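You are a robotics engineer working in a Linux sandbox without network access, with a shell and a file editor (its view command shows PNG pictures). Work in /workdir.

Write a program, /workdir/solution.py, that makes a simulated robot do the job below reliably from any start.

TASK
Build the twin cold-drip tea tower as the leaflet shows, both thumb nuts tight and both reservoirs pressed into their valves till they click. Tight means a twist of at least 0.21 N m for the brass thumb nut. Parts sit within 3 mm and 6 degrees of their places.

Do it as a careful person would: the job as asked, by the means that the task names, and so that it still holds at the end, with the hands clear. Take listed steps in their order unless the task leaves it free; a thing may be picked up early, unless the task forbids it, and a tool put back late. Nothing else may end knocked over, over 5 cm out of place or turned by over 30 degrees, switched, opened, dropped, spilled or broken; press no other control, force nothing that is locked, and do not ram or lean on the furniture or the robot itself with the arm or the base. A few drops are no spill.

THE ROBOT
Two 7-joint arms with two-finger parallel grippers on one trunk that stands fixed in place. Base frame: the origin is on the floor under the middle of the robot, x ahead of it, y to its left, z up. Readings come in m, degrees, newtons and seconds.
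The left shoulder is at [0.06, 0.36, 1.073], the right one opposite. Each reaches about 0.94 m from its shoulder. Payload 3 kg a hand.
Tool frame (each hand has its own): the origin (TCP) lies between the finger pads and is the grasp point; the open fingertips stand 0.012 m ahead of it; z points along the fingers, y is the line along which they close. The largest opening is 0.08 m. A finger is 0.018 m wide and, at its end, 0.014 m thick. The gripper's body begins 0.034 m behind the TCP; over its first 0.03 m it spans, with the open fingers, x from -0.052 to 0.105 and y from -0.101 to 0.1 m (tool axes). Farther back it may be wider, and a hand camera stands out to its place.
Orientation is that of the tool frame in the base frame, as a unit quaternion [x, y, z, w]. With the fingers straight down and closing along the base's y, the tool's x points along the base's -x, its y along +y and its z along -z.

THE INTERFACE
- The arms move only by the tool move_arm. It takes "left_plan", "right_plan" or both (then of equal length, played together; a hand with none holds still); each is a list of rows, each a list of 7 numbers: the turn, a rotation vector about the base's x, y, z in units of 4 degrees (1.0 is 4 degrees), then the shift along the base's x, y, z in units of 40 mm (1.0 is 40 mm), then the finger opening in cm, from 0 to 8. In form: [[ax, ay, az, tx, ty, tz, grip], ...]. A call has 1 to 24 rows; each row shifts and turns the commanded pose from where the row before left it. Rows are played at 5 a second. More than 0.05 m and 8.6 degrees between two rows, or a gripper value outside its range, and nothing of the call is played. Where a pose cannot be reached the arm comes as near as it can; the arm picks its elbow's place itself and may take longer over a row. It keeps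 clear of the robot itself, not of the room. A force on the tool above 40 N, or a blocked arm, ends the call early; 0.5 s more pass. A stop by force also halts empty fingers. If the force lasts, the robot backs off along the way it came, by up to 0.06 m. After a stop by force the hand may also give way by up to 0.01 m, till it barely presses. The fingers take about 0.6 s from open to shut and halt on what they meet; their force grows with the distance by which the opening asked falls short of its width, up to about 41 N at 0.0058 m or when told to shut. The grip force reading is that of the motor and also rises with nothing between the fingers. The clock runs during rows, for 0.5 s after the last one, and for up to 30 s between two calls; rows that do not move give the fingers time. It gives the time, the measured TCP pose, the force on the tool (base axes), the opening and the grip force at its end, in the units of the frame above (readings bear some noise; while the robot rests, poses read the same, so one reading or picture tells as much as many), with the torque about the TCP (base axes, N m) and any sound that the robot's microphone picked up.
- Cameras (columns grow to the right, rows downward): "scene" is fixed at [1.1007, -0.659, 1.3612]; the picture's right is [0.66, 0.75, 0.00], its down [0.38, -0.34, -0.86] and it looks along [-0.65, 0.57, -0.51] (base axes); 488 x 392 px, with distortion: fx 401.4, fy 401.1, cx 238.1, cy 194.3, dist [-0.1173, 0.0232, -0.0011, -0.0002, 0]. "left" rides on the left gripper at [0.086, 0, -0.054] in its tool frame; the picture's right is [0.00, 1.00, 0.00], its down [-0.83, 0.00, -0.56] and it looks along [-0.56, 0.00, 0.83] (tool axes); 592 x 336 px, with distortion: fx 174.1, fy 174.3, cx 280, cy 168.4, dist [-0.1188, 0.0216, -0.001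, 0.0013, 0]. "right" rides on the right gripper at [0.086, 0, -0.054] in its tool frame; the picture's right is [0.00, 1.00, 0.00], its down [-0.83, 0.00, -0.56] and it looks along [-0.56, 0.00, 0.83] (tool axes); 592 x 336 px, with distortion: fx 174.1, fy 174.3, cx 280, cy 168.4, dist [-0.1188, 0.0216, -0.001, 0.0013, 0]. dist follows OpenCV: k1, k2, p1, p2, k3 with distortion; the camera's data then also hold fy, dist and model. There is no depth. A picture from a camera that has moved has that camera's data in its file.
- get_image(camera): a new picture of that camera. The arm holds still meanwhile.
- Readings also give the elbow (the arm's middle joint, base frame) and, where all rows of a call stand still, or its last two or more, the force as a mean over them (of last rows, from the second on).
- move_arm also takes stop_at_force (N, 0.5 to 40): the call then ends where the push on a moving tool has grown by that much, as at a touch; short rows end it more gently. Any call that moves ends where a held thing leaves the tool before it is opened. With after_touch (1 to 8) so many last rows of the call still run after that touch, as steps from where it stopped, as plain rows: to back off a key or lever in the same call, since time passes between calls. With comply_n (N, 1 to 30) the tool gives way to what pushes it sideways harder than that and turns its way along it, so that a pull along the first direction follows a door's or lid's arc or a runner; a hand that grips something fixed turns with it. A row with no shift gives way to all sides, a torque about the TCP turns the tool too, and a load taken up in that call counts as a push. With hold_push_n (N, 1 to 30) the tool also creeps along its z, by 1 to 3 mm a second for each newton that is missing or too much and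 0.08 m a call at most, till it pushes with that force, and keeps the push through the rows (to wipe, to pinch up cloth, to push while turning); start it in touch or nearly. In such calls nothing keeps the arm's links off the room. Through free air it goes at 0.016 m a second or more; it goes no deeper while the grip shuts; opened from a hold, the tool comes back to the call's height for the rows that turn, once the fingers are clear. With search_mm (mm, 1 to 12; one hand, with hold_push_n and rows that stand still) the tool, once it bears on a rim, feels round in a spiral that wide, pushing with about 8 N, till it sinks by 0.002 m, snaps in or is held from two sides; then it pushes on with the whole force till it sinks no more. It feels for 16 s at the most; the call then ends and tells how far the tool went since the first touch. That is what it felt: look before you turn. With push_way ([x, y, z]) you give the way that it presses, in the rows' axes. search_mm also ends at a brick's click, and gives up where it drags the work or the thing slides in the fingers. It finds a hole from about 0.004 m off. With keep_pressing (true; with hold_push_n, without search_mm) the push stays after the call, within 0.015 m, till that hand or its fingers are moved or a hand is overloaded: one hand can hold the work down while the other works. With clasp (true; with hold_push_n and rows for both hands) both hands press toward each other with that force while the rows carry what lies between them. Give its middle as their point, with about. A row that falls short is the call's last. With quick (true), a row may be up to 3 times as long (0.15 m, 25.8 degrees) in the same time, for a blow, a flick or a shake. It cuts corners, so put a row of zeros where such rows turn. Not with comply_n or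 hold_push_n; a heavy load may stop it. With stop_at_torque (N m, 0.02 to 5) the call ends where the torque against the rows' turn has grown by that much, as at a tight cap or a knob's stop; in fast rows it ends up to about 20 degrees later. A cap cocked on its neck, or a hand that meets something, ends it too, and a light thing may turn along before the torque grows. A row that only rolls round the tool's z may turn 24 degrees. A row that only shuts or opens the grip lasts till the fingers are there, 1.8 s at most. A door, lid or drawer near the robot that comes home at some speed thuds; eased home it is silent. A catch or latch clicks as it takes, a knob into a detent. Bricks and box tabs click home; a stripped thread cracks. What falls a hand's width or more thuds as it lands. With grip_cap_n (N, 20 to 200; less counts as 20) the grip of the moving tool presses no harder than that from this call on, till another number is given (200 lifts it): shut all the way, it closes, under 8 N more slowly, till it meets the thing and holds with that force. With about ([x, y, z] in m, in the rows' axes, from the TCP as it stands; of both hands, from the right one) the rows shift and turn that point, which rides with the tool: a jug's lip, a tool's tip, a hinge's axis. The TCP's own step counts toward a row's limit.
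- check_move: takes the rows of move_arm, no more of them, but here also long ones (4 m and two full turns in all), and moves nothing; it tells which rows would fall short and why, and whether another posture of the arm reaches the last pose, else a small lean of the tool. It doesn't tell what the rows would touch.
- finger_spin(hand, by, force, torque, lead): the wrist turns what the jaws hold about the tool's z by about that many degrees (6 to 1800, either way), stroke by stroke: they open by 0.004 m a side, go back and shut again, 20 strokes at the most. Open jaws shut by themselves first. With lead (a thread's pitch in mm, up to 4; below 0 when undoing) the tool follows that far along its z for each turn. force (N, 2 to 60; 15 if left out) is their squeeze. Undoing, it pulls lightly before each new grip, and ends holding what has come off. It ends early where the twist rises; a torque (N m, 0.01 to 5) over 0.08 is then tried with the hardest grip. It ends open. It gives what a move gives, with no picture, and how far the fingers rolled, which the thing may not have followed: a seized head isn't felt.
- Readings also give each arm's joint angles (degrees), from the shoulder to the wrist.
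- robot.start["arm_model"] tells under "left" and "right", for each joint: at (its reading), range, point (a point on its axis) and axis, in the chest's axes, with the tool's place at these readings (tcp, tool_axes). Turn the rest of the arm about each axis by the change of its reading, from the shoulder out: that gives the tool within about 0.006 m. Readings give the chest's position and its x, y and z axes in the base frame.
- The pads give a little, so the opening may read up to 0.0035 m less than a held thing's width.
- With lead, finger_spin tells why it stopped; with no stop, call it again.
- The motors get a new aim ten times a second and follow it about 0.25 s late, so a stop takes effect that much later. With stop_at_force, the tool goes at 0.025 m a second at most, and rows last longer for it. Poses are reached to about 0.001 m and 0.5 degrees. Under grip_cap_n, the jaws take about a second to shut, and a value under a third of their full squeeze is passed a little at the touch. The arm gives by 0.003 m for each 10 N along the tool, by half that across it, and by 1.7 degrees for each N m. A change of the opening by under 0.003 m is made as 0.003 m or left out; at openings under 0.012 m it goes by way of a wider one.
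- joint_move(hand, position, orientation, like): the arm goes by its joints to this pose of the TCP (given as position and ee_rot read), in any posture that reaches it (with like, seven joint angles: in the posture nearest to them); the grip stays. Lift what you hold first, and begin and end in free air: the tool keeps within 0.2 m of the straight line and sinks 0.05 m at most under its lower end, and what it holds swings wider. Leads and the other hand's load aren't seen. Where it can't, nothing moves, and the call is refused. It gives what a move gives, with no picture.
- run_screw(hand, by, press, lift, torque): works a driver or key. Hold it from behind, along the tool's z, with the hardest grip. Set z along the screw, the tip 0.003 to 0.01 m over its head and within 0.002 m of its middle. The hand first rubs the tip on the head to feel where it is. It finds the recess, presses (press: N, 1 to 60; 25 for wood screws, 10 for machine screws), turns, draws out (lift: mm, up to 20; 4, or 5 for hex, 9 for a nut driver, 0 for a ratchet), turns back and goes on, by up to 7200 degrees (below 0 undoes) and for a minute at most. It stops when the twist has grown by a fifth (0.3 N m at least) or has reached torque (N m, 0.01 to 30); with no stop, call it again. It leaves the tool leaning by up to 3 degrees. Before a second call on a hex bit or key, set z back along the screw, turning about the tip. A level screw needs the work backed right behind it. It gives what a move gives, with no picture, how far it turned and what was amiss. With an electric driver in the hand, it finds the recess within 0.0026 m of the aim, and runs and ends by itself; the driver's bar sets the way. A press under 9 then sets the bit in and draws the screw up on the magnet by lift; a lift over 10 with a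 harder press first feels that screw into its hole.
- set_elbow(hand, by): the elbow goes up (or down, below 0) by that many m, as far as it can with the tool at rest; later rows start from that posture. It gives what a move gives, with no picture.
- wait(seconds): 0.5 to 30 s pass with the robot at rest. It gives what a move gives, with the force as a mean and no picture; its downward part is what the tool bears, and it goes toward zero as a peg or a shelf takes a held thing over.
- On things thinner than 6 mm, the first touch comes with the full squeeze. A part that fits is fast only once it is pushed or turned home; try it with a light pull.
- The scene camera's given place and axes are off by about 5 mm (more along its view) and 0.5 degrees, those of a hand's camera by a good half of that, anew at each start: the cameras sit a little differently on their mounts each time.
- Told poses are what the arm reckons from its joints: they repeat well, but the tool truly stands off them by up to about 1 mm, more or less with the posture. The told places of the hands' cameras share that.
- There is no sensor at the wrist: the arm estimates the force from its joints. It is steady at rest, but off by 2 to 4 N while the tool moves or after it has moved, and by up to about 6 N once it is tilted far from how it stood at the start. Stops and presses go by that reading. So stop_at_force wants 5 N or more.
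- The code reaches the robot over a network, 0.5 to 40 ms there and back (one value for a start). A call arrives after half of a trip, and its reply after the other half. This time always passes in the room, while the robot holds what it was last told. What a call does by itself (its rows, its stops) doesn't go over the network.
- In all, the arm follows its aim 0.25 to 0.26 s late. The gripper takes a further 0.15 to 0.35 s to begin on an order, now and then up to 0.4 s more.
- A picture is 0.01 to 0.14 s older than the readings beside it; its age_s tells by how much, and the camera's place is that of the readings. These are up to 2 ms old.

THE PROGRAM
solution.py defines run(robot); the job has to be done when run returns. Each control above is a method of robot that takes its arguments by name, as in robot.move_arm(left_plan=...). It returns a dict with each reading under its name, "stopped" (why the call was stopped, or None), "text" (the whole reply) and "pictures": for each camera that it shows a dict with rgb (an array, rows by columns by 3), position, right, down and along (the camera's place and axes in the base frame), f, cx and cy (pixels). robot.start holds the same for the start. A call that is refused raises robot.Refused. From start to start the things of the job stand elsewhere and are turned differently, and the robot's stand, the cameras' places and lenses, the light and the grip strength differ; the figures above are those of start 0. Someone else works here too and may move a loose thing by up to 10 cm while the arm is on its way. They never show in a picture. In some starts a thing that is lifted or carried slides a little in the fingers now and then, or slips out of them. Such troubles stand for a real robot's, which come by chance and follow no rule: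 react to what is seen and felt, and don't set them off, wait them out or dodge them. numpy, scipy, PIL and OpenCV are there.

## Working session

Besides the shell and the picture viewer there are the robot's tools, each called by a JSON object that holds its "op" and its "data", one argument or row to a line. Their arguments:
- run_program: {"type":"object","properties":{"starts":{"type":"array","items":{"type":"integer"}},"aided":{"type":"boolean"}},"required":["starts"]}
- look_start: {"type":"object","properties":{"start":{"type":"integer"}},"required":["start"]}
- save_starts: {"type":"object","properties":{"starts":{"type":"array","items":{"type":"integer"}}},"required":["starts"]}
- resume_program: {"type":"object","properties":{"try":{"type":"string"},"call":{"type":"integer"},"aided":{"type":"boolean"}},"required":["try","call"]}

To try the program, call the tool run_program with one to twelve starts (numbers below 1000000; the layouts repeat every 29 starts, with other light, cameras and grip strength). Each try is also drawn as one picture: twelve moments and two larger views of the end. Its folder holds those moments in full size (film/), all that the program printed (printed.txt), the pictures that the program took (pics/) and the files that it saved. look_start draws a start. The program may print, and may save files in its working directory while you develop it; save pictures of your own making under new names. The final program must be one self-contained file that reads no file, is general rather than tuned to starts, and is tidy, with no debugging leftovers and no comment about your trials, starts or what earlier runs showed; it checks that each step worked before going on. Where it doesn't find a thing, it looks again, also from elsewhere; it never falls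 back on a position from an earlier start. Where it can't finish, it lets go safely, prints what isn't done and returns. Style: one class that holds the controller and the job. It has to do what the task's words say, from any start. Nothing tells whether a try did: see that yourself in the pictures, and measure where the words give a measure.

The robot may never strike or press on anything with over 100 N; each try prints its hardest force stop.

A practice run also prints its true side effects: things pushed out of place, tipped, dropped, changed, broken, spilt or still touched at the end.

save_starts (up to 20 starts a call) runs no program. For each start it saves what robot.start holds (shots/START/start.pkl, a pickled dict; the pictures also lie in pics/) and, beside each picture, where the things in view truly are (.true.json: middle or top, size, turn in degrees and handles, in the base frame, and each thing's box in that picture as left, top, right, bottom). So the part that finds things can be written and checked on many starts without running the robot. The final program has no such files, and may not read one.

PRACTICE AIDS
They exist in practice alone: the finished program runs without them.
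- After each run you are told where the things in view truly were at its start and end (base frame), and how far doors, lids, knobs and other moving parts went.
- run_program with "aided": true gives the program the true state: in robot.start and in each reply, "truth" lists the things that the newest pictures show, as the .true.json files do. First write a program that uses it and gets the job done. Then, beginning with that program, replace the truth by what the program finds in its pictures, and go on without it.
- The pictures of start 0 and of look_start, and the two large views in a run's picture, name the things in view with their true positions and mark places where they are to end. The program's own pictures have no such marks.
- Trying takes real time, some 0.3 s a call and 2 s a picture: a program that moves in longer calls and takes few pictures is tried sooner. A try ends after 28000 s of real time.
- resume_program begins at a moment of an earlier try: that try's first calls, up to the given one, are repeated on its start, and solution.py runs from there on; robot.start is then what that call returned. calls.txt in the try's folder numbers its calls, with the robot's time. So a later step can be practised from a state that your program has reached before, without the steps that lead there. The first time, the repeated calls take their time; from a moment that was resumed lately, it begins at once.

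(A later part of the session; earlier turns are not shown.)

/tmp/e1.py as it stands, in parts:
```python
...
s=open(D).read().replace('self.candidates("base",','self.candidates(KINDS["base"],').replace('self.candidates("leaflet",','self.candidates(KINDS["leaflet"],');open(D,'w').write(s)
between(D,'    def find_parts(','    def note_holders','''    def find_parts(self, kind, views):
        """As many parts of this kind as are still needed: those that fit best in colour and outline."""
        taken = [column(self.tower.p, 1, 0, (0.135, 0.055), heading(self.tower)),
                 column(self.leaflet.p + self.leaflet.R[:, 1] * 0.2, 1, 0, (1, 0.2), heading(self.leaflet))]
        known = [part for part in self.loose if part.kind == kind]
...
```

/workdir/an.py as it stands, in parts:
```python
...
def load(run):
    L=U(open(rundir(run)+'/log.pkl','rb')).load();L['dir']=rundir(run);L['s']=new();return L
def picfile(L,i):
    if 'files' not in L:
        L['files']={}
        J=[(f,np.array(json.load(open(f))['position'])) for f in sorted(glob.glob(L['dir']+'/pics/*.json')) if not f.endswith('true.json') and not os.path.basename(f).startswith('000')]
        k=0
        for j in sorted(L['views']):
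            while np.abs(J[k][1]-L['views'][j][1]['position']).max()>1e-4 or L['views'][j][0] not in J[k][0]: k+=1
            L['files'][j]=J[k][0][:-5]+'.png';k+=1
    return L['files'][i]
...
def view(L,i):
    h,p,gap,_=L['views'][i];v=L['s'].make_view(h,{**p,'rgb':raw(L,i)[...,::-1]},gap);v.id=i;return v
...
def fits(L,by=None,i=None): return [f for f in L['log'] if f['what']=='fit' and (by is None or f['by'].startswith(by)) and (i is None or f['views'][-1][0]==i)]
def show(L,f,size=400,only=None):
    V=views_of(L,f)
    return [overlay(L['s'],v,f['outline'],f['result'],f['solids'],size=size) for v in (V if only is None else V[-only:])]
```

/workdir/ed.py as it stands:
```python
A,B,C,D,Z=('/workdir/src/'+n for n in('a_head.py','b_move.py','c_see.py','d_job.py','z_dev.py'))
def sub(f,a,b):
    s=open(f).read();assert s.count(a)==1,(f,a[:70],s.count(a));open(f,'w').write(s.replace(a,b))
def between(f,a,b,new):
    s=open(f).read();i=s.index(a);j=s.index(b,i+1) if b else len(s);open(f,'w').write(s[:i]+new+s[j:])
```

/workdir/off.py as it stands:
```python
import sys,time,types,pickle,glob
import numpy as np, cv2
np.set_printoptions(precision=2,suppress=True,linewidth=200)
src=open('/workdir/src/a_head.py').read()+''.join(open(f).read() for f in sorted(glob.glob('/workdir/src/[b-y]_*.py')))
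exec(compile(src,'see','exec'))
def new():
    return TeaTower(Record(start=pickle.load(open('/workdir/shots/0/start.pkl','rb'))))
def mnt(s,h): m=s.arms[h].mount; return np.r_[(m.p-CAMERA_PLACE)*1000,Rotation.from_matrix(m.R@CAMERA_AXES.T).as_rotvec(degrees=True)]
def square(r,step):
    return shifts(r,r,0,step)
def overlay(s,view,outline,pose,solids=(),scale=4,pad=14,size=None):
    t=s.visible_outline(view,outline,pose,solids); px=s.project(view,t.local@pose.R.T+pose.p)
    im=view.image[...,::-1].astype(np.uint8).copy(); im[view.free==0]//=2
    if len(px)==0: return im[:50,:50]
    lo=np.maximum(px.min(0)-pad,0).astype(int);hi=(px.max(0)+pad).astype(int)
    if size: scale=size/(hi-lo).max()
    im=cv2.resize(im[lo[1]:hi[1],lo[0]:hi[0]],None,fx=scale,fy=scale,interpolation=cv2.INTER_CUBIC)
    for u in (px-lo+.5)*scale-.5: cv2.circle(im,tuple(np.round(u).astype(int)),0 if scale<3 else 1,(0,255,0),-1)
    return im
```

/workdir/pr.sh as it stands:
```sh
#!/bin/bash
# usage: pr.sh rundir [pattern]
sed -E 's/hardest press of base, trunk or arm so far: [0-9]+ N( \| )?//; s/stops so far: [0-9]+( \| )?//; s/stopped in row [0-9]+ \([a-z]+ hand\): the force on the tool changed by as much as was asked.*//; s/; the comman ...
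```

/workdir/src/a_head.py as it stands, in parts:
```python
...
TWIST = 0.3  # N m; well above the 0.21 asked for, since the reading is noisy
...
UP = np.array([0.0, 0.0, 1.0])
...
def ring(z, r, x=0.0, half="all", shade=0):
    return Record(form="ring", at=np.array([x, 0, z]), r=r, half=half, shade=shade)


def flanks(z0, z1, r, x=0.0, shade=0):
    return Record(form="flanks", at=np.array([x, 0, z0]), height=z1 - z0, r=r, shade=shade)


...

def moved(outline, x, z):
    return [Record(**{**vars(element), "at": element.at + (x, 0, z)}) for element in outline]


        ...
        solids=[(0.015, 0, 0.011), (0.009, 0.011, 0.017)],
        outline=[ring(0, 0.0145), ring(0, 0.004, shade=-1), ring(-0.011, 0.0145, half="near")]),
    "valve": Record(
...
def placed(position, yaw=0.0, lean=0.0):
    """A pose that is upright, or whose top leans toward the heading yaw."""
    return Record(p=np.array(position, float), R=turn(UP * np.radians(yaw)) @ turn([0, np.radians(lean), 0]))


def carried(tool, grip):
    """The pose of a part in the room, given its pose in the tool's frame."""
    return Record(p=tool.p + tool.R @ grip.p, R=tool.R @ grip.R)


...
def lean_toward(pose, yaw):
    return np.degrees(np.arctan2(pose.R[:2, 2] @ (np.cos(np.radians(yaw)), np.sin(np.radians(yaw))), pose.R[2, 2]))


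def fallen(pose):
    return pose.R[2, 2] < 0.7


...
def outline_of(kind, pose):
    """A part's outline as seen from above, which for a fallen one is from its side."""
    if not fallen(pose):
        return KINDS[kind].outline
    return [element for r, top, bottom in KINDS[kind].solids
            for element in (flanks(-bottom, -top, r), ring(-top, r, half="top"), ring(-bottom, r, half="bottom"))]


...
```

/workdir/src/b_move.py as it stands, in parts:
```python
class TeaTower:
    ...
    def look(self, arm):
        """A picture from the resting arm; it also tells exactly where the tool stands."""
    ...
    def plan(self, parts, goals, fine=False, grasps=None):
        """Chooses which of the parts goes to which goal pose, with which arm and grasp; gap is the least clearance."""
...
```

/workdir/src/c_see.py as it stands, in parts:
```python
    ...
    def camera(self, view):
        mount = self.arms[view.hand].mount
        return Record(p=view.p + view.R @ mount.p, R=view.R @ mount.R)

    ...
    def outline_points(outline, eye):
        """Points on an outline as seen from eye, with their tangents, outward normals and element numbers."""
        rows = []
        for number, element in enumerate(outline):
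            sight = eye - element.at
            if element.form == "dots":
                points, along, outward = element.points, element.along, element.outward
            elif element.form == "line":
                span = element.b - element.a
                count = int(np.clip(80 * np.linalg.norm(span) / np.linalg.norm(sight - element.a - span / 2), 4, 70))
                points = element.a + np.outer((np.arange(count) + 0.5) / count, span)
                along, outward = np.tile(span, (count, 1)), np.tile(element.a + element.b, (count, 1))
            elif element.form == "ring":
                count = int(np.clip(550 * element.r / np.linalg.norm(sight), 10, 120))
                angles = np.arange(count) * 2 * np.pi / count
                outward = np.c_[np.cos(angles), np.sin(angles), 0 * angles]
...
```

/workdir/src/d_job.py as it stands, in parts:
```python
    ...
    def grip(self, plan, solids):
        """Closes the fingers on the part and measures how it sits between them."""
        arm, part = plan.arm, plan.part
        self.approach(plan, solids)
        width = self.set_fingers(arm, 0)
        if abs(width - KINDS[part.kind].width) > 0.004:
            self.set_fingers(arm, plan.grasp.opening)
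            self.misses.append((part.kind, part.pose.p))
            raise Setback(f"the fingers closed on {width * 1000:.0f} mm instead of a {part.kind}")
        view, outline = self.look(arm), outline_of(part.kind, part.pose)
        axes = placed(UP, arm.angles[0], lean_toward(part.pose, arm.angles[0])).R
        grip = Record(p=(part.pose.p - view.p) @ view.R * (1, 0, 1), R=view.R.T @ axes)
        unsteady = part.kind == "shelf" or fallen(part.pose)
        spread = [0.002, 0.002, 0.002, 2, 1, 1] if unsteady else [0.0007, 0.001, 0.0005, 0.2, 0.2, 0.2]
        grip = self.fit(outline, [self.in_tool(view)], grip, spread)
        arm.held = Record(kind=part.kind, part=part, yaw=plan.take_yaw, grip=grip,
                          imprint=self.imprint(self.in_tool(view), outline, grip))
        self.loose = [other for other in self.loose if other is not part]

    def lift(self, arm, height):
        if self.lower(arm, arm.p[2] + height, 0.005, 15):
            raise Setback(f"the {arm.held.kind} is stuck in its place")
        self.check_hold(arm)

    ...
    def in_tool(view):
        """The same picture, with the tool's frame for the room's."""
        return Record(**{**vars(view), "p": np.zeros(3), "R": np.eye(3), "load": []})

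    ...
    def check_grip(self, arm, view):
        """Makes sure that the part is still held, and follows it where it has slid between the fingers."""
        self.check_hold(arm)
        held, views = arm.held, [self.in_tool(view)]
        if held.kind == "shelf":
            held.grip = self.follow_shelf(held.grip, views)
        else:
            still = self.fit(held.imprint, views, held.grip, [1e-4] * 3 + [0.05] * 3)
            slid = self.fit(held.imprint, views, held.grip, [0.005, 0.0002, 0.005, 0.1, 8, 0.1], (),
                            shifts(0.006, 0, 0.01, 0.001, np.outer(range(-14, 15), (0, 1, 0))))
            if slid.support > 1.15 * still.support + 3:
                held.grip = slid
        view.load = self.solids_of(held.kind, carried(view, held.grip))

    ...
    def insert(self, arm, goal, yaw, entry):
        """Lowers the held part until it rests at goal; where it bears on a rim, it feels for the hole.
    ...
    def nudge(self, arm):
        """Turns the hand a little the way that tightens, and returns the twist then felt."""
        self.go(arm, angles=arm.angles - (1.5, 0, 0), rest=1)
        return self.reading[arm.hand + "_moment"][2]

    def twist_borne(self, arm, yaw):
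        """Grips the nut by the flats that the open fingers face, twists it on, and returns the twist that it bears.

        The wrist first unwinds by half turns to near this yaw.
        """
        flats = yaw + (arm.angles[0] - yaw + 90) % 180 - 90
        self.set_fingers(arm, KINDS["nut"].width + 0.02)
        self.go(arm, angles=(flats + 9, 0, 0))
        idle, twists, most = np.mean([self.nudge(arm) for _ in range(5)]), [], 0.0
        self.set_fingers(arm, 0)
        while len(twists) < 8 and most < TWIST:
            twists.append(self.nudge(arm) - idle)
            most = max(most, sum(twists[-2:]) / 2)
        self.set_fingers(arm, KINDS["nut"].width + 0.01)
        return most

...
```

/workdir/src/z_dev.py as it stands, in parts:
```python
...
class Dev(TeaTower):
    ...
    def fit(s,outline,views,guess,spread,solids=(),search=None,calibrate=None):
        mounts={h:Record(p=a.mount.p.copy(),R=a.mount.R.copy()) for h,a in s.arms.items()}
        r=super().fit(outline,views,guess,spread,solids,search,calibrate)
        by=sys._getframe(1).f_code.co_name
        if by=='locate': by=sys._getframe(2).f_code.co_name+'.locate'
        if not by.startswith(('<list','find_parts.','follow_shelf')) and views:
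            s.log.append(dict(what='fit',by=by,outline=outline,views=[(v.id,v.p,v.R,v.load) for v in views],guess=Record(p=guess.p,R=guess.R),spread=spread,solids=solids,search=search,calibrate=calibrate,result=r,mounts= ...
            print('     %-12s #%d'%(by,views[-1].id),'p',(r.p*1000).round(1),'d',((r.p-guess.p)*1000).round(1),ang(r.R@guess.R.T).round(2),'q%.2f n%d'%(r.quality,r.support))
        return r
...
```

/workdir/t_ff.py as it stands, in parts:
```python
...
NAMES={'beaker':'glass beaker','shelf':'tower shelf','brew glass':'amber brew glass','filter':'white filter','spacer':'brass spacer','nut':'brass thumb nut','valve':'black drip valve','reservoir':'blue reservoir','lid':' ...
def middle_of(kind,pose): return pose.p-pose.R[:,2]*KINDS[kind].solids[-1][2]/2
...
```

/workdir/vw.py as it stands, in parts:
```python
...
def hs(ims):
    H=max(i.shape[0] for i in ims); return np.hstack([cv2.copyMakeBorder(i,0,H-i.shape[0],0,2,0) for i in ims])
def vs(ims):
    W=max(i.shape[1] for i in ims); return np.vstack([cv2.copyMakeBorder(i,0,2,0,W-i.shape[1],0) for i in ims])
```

View /workdir/runs/025_start61/film.png

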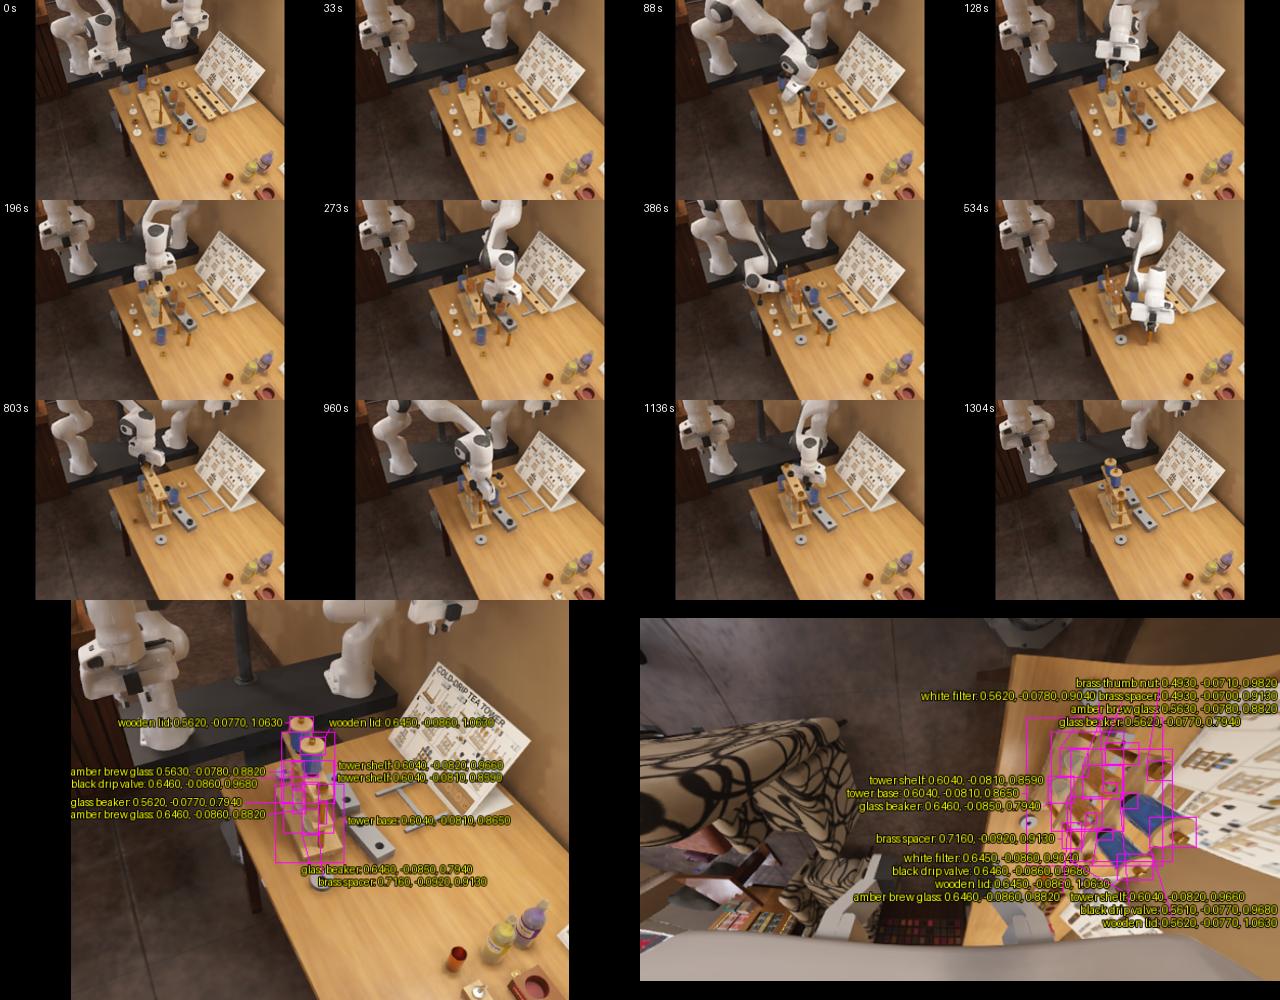

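```bash
cd /workdir; W=200 ./pr.sh 025_start61 | awk '/TAKE #209/,/TAKE #2[3-9]/' | head -40; python - <<'EOF'
import sys;sys.path.insert(0,'/workdir')
from an import *
L=load('025_start61');ims=[]
g=[f for f in fits(L,'grip') if 209<f['views'][-1][0]<227][0]
ims+=show(L,g,300)
for f in fits(L,'check_grip',227): ims+=show(L,f,300)
row=hs(ims);ims=[]
g=[f for f in fits(L,'grip') if 320<f['views'][-1][0]<338][0]
ims+=show(L,g,300)
for f in fits(L,'check_grip',338): ims+=show(L,f,300)
cv2.imwrite('v/a.png',vs([row,hs(ims)]))
EOF
```

```text
TAKE #209 t347 real707 nut right [ 882. -153.  757.] tilt -32 along 0 aside 0 roll 0 yaws 58 149 gap 3.5 spot [ 380. -180.  757.]
   untwist #212 right [-3.4, 53.9, 26.0, 53.3, 3.6, 54.0, -50.7] -> [3.3, 51.5, 12.7, 53.7, 16.8, 54.9, -56.1] [0.3559, -0.325, 1.2069]
     approach.locate #214 p [ 882.5 -153.7  757.2] d [ 0.2 -0.2  0. ] [ 0. -0.  0.] q0.93 n71
     is_there     #214 p [ 882.5 -153.7  757.2] d [ 0. -0.  0.] [ 0. -0.  0.] q0.93 n71
     approach.locate #216 p [ 882.6 -154.2  757.8] d [ 0.1 -0.5  0.5] [-0.01  0.    0.  ] q0.82 n140
     is_there     #216 p [ 883.  -153.9  757.6] d [ 0.4  0.2 -0.2] [-0.    0.01  0.  ] q0.90 n83
   lower #218 789.7->759.7 at 760.0  F [-0.7, 1.0, 0.3] M [-0.29, -0.1, 0.11] w49.0
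     is_there     #219 p [ 882.5 -153.8  757.5] d [-0.1  0.4 -0.3] [-0.    0.03 -0.  ] q0.59 n51
   fingers 0.0 -> 29.2 gf 29.5
     grip         #221 p [-0.   0.1  2.8] d [0.2 0.1 0.3] [-0.03  0.09  0.02] q0.70 n47
   lower #222 759.8->794.8 at 795.0  F [-1.3, 0.7, -1.0] M [-0.27, -0.12, -0.16] w29.2
   untwist #225 right [-11.6, -18.2, 27.0, 139.2, 29.8, 83.9, -147.1] -> [13.4, -16.9, 3.7, 140.3, 24.7, 80.3, -142.2] [0.046, -0.358, 1.399]
     check_grip   #227 p [-0.1  0.1  2.8] d [-0. -0. -0.] [-0. -0.  0.] q0.42 n22
     check_grip   #227 p [ 7.9  0.1 10.9] d [7.9 0.  8.1] [-0.01  6.07  0.01] q0.84 n31
   !SLID #227 [ 7.9  0.1 10.9] tilt 6.0 w29.2 true-belief [-7.7 -0.3 -7.7] tilt 0
   home 770.5
   lower #229 776.5->758.5 at 760.7 TOUCH F [-1.2, 0.6, -1.7] M [-0.19, -0.12, 0.26] w29.2
   fingers 39.0 -> 39.4 gf 0.0
TAKE #231 t387 real782 filter right [ 706. -222.  804.] tilt 0 along 0 aside 0 roll 0 yaws 40 29 gap 5.0 
```

View /workdir/v/a.png

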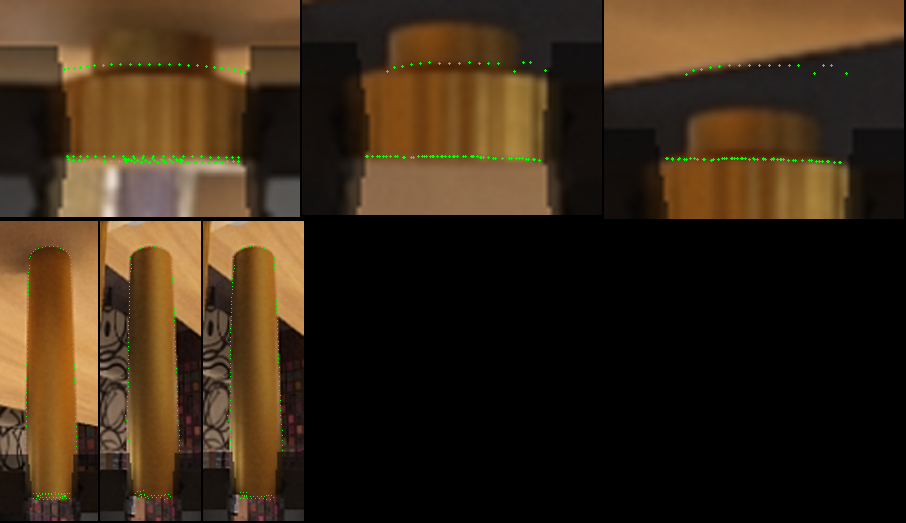

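```bash
cd /workdir; cat > t_grip.py <<'EOF'
from t_ff import *
import off
rows=[]
for r in sys.argv[1:]:
    L=load(r);s=L['s'];looks={l['id']:l for l in L['log'] if l['what']=='look'};arm=None
    ev=[(f['views'][-1][0],f) for f in L['log'] if f['what']=='fit' and f['by'] in('grip','check_grip')];done=set()
    for i,f in ev:
        if i in done: continue
        done.add(i);h=L['views'][i][0];s.arms[h].mount=looks[i]['mount'];v=view(L,i);s.reading={h+'_grip_width':L['views'][i][2]}
        if f['by']=='grip':
            later=[l for j,l in sorted(looks.items()) if j>i and l['held']]
            arm=None
            if not later or later[0]['id']>i+12 or later[0]['held'].kind=='shelf': continue
            part=later[0]['held'].part;arm=s.arms[h];arm.angles=looks[i]['got'][1]
            arm.held=s.measure_grip(arm,part,v,0);k=part.kind
        elif arm is None or arm.held is None: continue
        else:
            try: s.check_grip(arm,v)
            except Setback: continue
        w=carried(v,arm.held.grip);m=middle_of(k,w);T=[t for t in L['views'][i][3] or [] if t['name']==NAMES[k]]
        if not T: continue
        t=min(T,key=lambda t:np.linalg.norm(m-t['centre']));e=(t['centre']-m)*1e3
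        if np.linalg.norm(e)>30: continue
        if f['by']=='grip': e0=e@v.R;continue
        d=e@v.R-e0;tilt=np.degrees(np.arccos(min(1,w.R[2,2])))
        rows.append((r,i,k,np.hypot(d[0],d[2]),abs(tilt-t['tilt']),round(arm.angles[1]),d))
for k in NAMES:
    R=[x for x in rows if x[2]==k]
    if R: print(k,len(R),'pos mean %.2f max %.1f'%(np.mean([x[3] for x in R]),max(x[3] for x in R)),'tilt mean %.2f max %.1f'%(np.mean([x[4] for x in R]),max(x[4] for x in R)))
for x in rows:
    if x[3]>3 or x[4]>3: print(x[0],x[1],x[2],'%.1f %.1f'%x[3:5],'hand tilt',x[5],x[6].round(1))
EOF
cat > /tmp/e6.py <<'EOF'
import sys;sys.path.insert(0,'/workdir')
from ed import *
between(D,'''        view, outline = self.look(arm), outline_of(part.kind, part.pose)
''','    def lift(','''        arm.held = self.measure_grip(arm, part, self.look(arm), plan.take_yaw)
        self.loose = [other for other in self.loose if other is not part]

    def measure_grip(self, arm, part, view, yaw):
        """The part's pose in the tool's frame, and its imprint in the hand's camera."""
        axes = placed(UP, arm.angles[0], lean_toward(part.pose, arm.angles[0])).R
        grip = Record(p=(part.pose.p - view.p) @ view.R * (1, 0, 1), R=view.R.T @ axes)
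        outline = outline_of(part.kind, part.pose)
        unsteady = part.kind == "shelf" or fallen(part.pose)
        spread = [0.002, 0.002, 0.002, 2, 1, 1] if unsteady else [0.0007, 0.001, 0.0005, 0.2, 0.2, 0.2]
        grip = self.fit(outline, [self.in_tool(view)], grip, spread)
        return Record(kind=part.kind, part=part, yaw=yaw, grip=grip,
                      imprint=self.imprint(self.in_tool(view), outline, grip))

''')
sub(D,'''        """Closes the fingers on the part and measures how it sits between them."""''','''        """Closes the fingers on the part and notes how it sits between them."""''')
sub(Z,"        if by=='locate':","        by=by.replace('measure_grip','grip')\n        if by=='locate':")
EOF
python /tmp/e6.py; export OMP_NUM_THREADS=1; time python t_grip.py 022_start34 024_start62 024_start41 025_start45 025_start61
```

```text
Traceback (most recent call last):
  File "/workdir/t_grip.py", line 9, in <module>
    done.add(i);h=L['views'][i][0];s.arms[h].mount=looks[i]['mount'];v=view(L,i);s.reading={h+'_grip_width':L['views'][i][2]}
                                                                       ~~~~^^^^^
  File "/workdir/an.py", line 21, in view
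    h,p,gap,_=L['views'][i];v=L['s'].make_view(h,{**p,'rgb':raw(L,i)[...,::-1]},gap);v.id=i;return v
                                                            ~~~^^^^^
  File "/workdir/an.py", line 19, in raw
    def raw(L,i): return cv2.imread(picfile(L,i))
                                    ~~~~~~~^^^^^
  File "/workdir/an.py", line 16, in picfile
    while np.abs(J[k][1]-L['views'][j][1]['position']).max()>1e-4 or L['views'][j][0] not in J[k][0]: k+=1
                 ~^^^
IndexError: list index out of range

real	0m21.595s
user	0m19.312s
sys	0m2.558s
```

```bash
cd /workdir; for r in 022_start34 024_start62 024_start41 025_start45 025_start61; do echo $r $(ls runs/$r/pics/*.png | wc -l) $(python -c "
from an import *
print(len(load('$r')['views']))"); done; df -h /workdir | tail -1; ls runs/024_start41/pics | tail -4
```

```text
022_start34 242 239
024_start62 200 197
024_start41 241 238
025_start45 205 202
025_start61 205 202
/dev/vda        252G  3.0G   79G   4% /
966_right.json
966_right.png
991_right.json
991_right.png
```

```bash
cd /workdir; sed -i "s#for f in sorted(glob.glob(L\['dir'\]+'/pics/\*.json'))#for f in sorted(glob.glob(L['dir']+'/pics/*.json'),key=lambda f:(int(os.path.basename(f).split('_')[0]),f))#" an.py; export OMP_NUM_THREADS=1; time python t_grip.py 022_start34 024_start62 024_start41 025_start45 025_start61
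```

```text
beaker 34 pos mean 0.73 max 1.8 tilt mean 0.22 max 0.6
brew glass 30 pos mean 0.60 max 1.2 tilt mean 0.25 max 0.8
filter 30 pos mean 0.94 max 2.5 tilt mean 0.36 max 0.9
spacer 43 pos mean 0.77 max 3.3 tilt mean 0.46 max 3.0
nut 21 pos mean 1.45 max 11.6 tilt mean 0.60 max 6.0
valve 31 pos mean 0.80 max 1.8 tilt mean 0.20 max 0.5
lid 30 pos mean 0.67 max 1.7 tilt mean 0.49 max 2.2
025_start45 328 spacer 1.8 3.0 hand tilt -40 [-1.5  0.5  1. ]
025_start45 337 spacer 3.3 0.9 hand tilt -40 [-2.5  0.7  2.2]
025_start61 227 nut 11.6 6.0 hand tilt -32 [-7.4  0.7 -8.9]
real	0m45.782s
user	0m42.820s
sys	0m5.164s
```

```bash
cd /workdir; cat > /tmp/e7.py <<'EOF'
import sys;sys.path.insert(0,'/workdir')
from ed import *
sub(A,'''def moved(outline, x, z):''','''def tucked(element, steepest):
    """An element under an overhang, which shows only to sight lines flatter than this slope."""
    return Record(**vars(element), steepest=steepest)


def moved(outline, x, z):''')
sub(A,'''ring(-0.011, 0.0145, half="near")]),''','''ring(-0.011, 0.0145, half="near"),
                 tucked(ring(-0.017, 0.009, half="near"), 0.5), tucked(flanks(-0.017, -0.013, 0.009), 0.3)]),''')
sub(C,'''            sight = eye - element.at
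''','''            sight = eye - element.at
            if sight[2] > getattr(element, "steepest", np.inf) * (np.hypot(*sight[:2]) + 1e-6):
                continue
''')
sub(D,'''            if slid.support > 1.15 * still.support + 3:
''','''            doubt = max(1.0, np.linalg.norm(slid.p - held.grip.p) / 0.007)
            if slid.support > 1.15 * doubt * still.support + 3:
''')
sub(D,"angles=arm.angles - (1.5, 0, 0), rest=1)","angles=arm.angles - (0.8, 0, 0), rest=1)")
sub(D,"angles=(flats + 9, 0, 0))","angles=(flats + 6, 0, 0))")
sub(D,"while len(twists) < 8 and most < TWIST:","while len(twists) < 12 and most < TWIST:")
EOF
python /tmp/e7.py; export OMP_NUM_THREADS=1; time python t_grip.py 022_start34 024_start62 024_start41 025_start45 025_start61; W=200 ./pr.sh 025_start61 | awk '/TAKE #5[01]/,/TAKE #5[4-9]/' | head -50
```

```text
beaker 34 pos mean 0.73 max 1.8 tilt mean 0.22 max 0.6
brew glass 30 pos mean 0.60 max 1.2 tilt mean 0.25 max 0.8
filter 30 pos mean 0.94 max 2.5 tilt mean 0.36 max 0.9
spacer 43 pos mean 0.77 max 3.3 tilt mean 0.46 max 3.0
nut 21 pos mean 0.98 max 1.9 tilt mean 0.32 max 0.9
valve 31 pos mean 0.80 max 1.8 tilt mean 0.20 max 0.5
lid 30 pos mean 0.67 max 1.7 tilt mean 0.49 max 2.2
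025_start45 328 spacer 1.8 3.0 hand tilt -40 [-1.5  0.5  1. ]
025_start45 337 spacer 3.3 0.9 hand tilt -40 [-2.5  0.7  2.2]
TAKE #508 t1075 real2264 valve left [785.  47. 792.] tilt -8 along 0 aside 0 roll 0 yaws -27 -41 gap 4.5 
     approach.locate #513 p [785.6  46.8 792.3] d [ 0.8 -0.1  0. ] [ 0. -0. -0.] q0.79 n51
     is_there     #513 p [785.6  46.8 792.3] d [-0.  0.  0.] [ 0. -0. -0.] q0.79 n51
     approach.locate #515 p [785.4  47.  793. ] d [-0.3  0.2  0.7] [-0.   -0.01 -0.  ] q0.81 n133
     is_there     #515 p [785.6  46.8 792.6] d [ 0.2 -0.1 -0.3] [-0.   -0.01 -0.  ] q0.81 n83
   lower #517 823.1->793.1 at 793.3  F [0.9, -1.4, 2.6] M [0.23, 0.09, -0.07] w54.1
     is_there     #518 p [785.4  47.  792.8] d [ 0.   0.  -0.2] [-0.01 -0.03  0.  ] q0.70 n88
   fingers 0.0 -> 33.0 gf 30.0
     grip         #520 p [0.2 0.1 0.2] d [ 0.3  0.1 -0. ] [ 0.   -0.08 -0.  ] q0.74 n71
   lower #521 793.2->828.2 at 828.3  F [1.3, 0.2, 0.4] M [0.11, 0.25, -0.03] w33.0
 FIT #521 valve -0.042
     check_grip   #524 p [0.2 0.1 0.2] d [ 0. -0. -0.] [-0. -0.  0.] q0.60 n50
     check_grip   #524 p [ 0.7  0.1 -0.2] d [ 0.5 -0.  -0.5] [-0.   -1.43  0.  ] q0.58 n49
   grip #524 [0.2 0.1 0.2] tilt 0.6 w33.0 true-belief [-1.7  0.7  1.5] tilt 1
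     find_tower   #524 p [603.  -81.4 766.6] d [ 1.4 -0.2  0.6] [ 0.    0.   -0.08] q0.80 n264
     aim          #524 p [602.3 -81.5 974.2] d [-0.7 -0.1  0.7] [ 0.   -0.01 -0.03] q0.94 n205
     check_grip   #527 p [0.2 0.1 0.2] d [ 0. -0.  0.] [-0. -0.  0.] q0.77 n61
     check_grip   #527 p [0.1 0.1 0.3] d [-0. -0.  0.] [-0.  -0.1  0. ] q0.77 n61
   grip #527 [0.2 0.1 0.2] tilt 0.2 w33.0 true-belief [-2.4  0.8  1.5] tilt 0
     aim          #527 p [602.5 -81.5 974. ] d [-0.5 -0.1  0.5] [ 0.   -0.03  0.  ] q0.89 n358
     check_grip   #529 p [0.2 0.1 0.2] d [-0. -0. -0.] [-0. -0.  0.] q0.74 n60
     check_grip   #529 p [0.2 0.1 0.2] d [ 0. -0. -0.] [-0.   -0.15  0.  ] q0.76 n61
   grip #529 [0.2 0.1 0.2] tilt 0.2 w33.0 true-belief [-2.6  0.5  1.7] tilt 0
     aim          #529 p [602.4 -81.5 974.2] d [-0.6 -0.1  0.7] [ 0.    0.01 -0.01] q0.88 n476
   home 988.8
   lower #531 1019.8->995.8 at 995.8 TOUCH F [-0.4, 0.3, 3.7] M [0.15, 0.06, -0.07] w33.0
   #533 move_arm: the left tool went since the first touch: [-0.0017, 0.0017, 0.0002] | stopped in row 2 (left hand): it sank and bears again, or is held from two sides
     check_grip   #534 p [0.2 0.2 0.2] d [-0.  0. -0.] [-0. -0.  0.] q0.89 n72
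     check_grip   #534 p [0.1 0.2 0.3] d [-0.1  0.   0.1] [ 0.   -0.42 -0.  ] q0.89 n72
   grip #534 [0.2 0.1 0.2] tilt 0.8 w33.0 true-belief [-2.3  0.6  1. ] tilt 1
   lower #536 992.4->976.8 at 991.1 TOUCH F [-0.2, -0.1, 3.2] M [0.15, -0.01, -0.16] w33.0
   !goal moved [-1.55  1.47  0.  ]
   fingers 44.0 -> 44.2 gf 0.0
     inspect      #540 p [559.9 -76.8 989.4] d [ 0.8 -0.8  0.9] [-0.   -0.01  0.  ] q0.84 n76
TAKE #540 t1122 real2368 valve left [510.  52. 792.] tilt 0 along 0 aside 0 roll 0 yaws -46 -37 gap 3.8 
real	0m52.044s
user	0m49.170s
sys	0m5.448s
```

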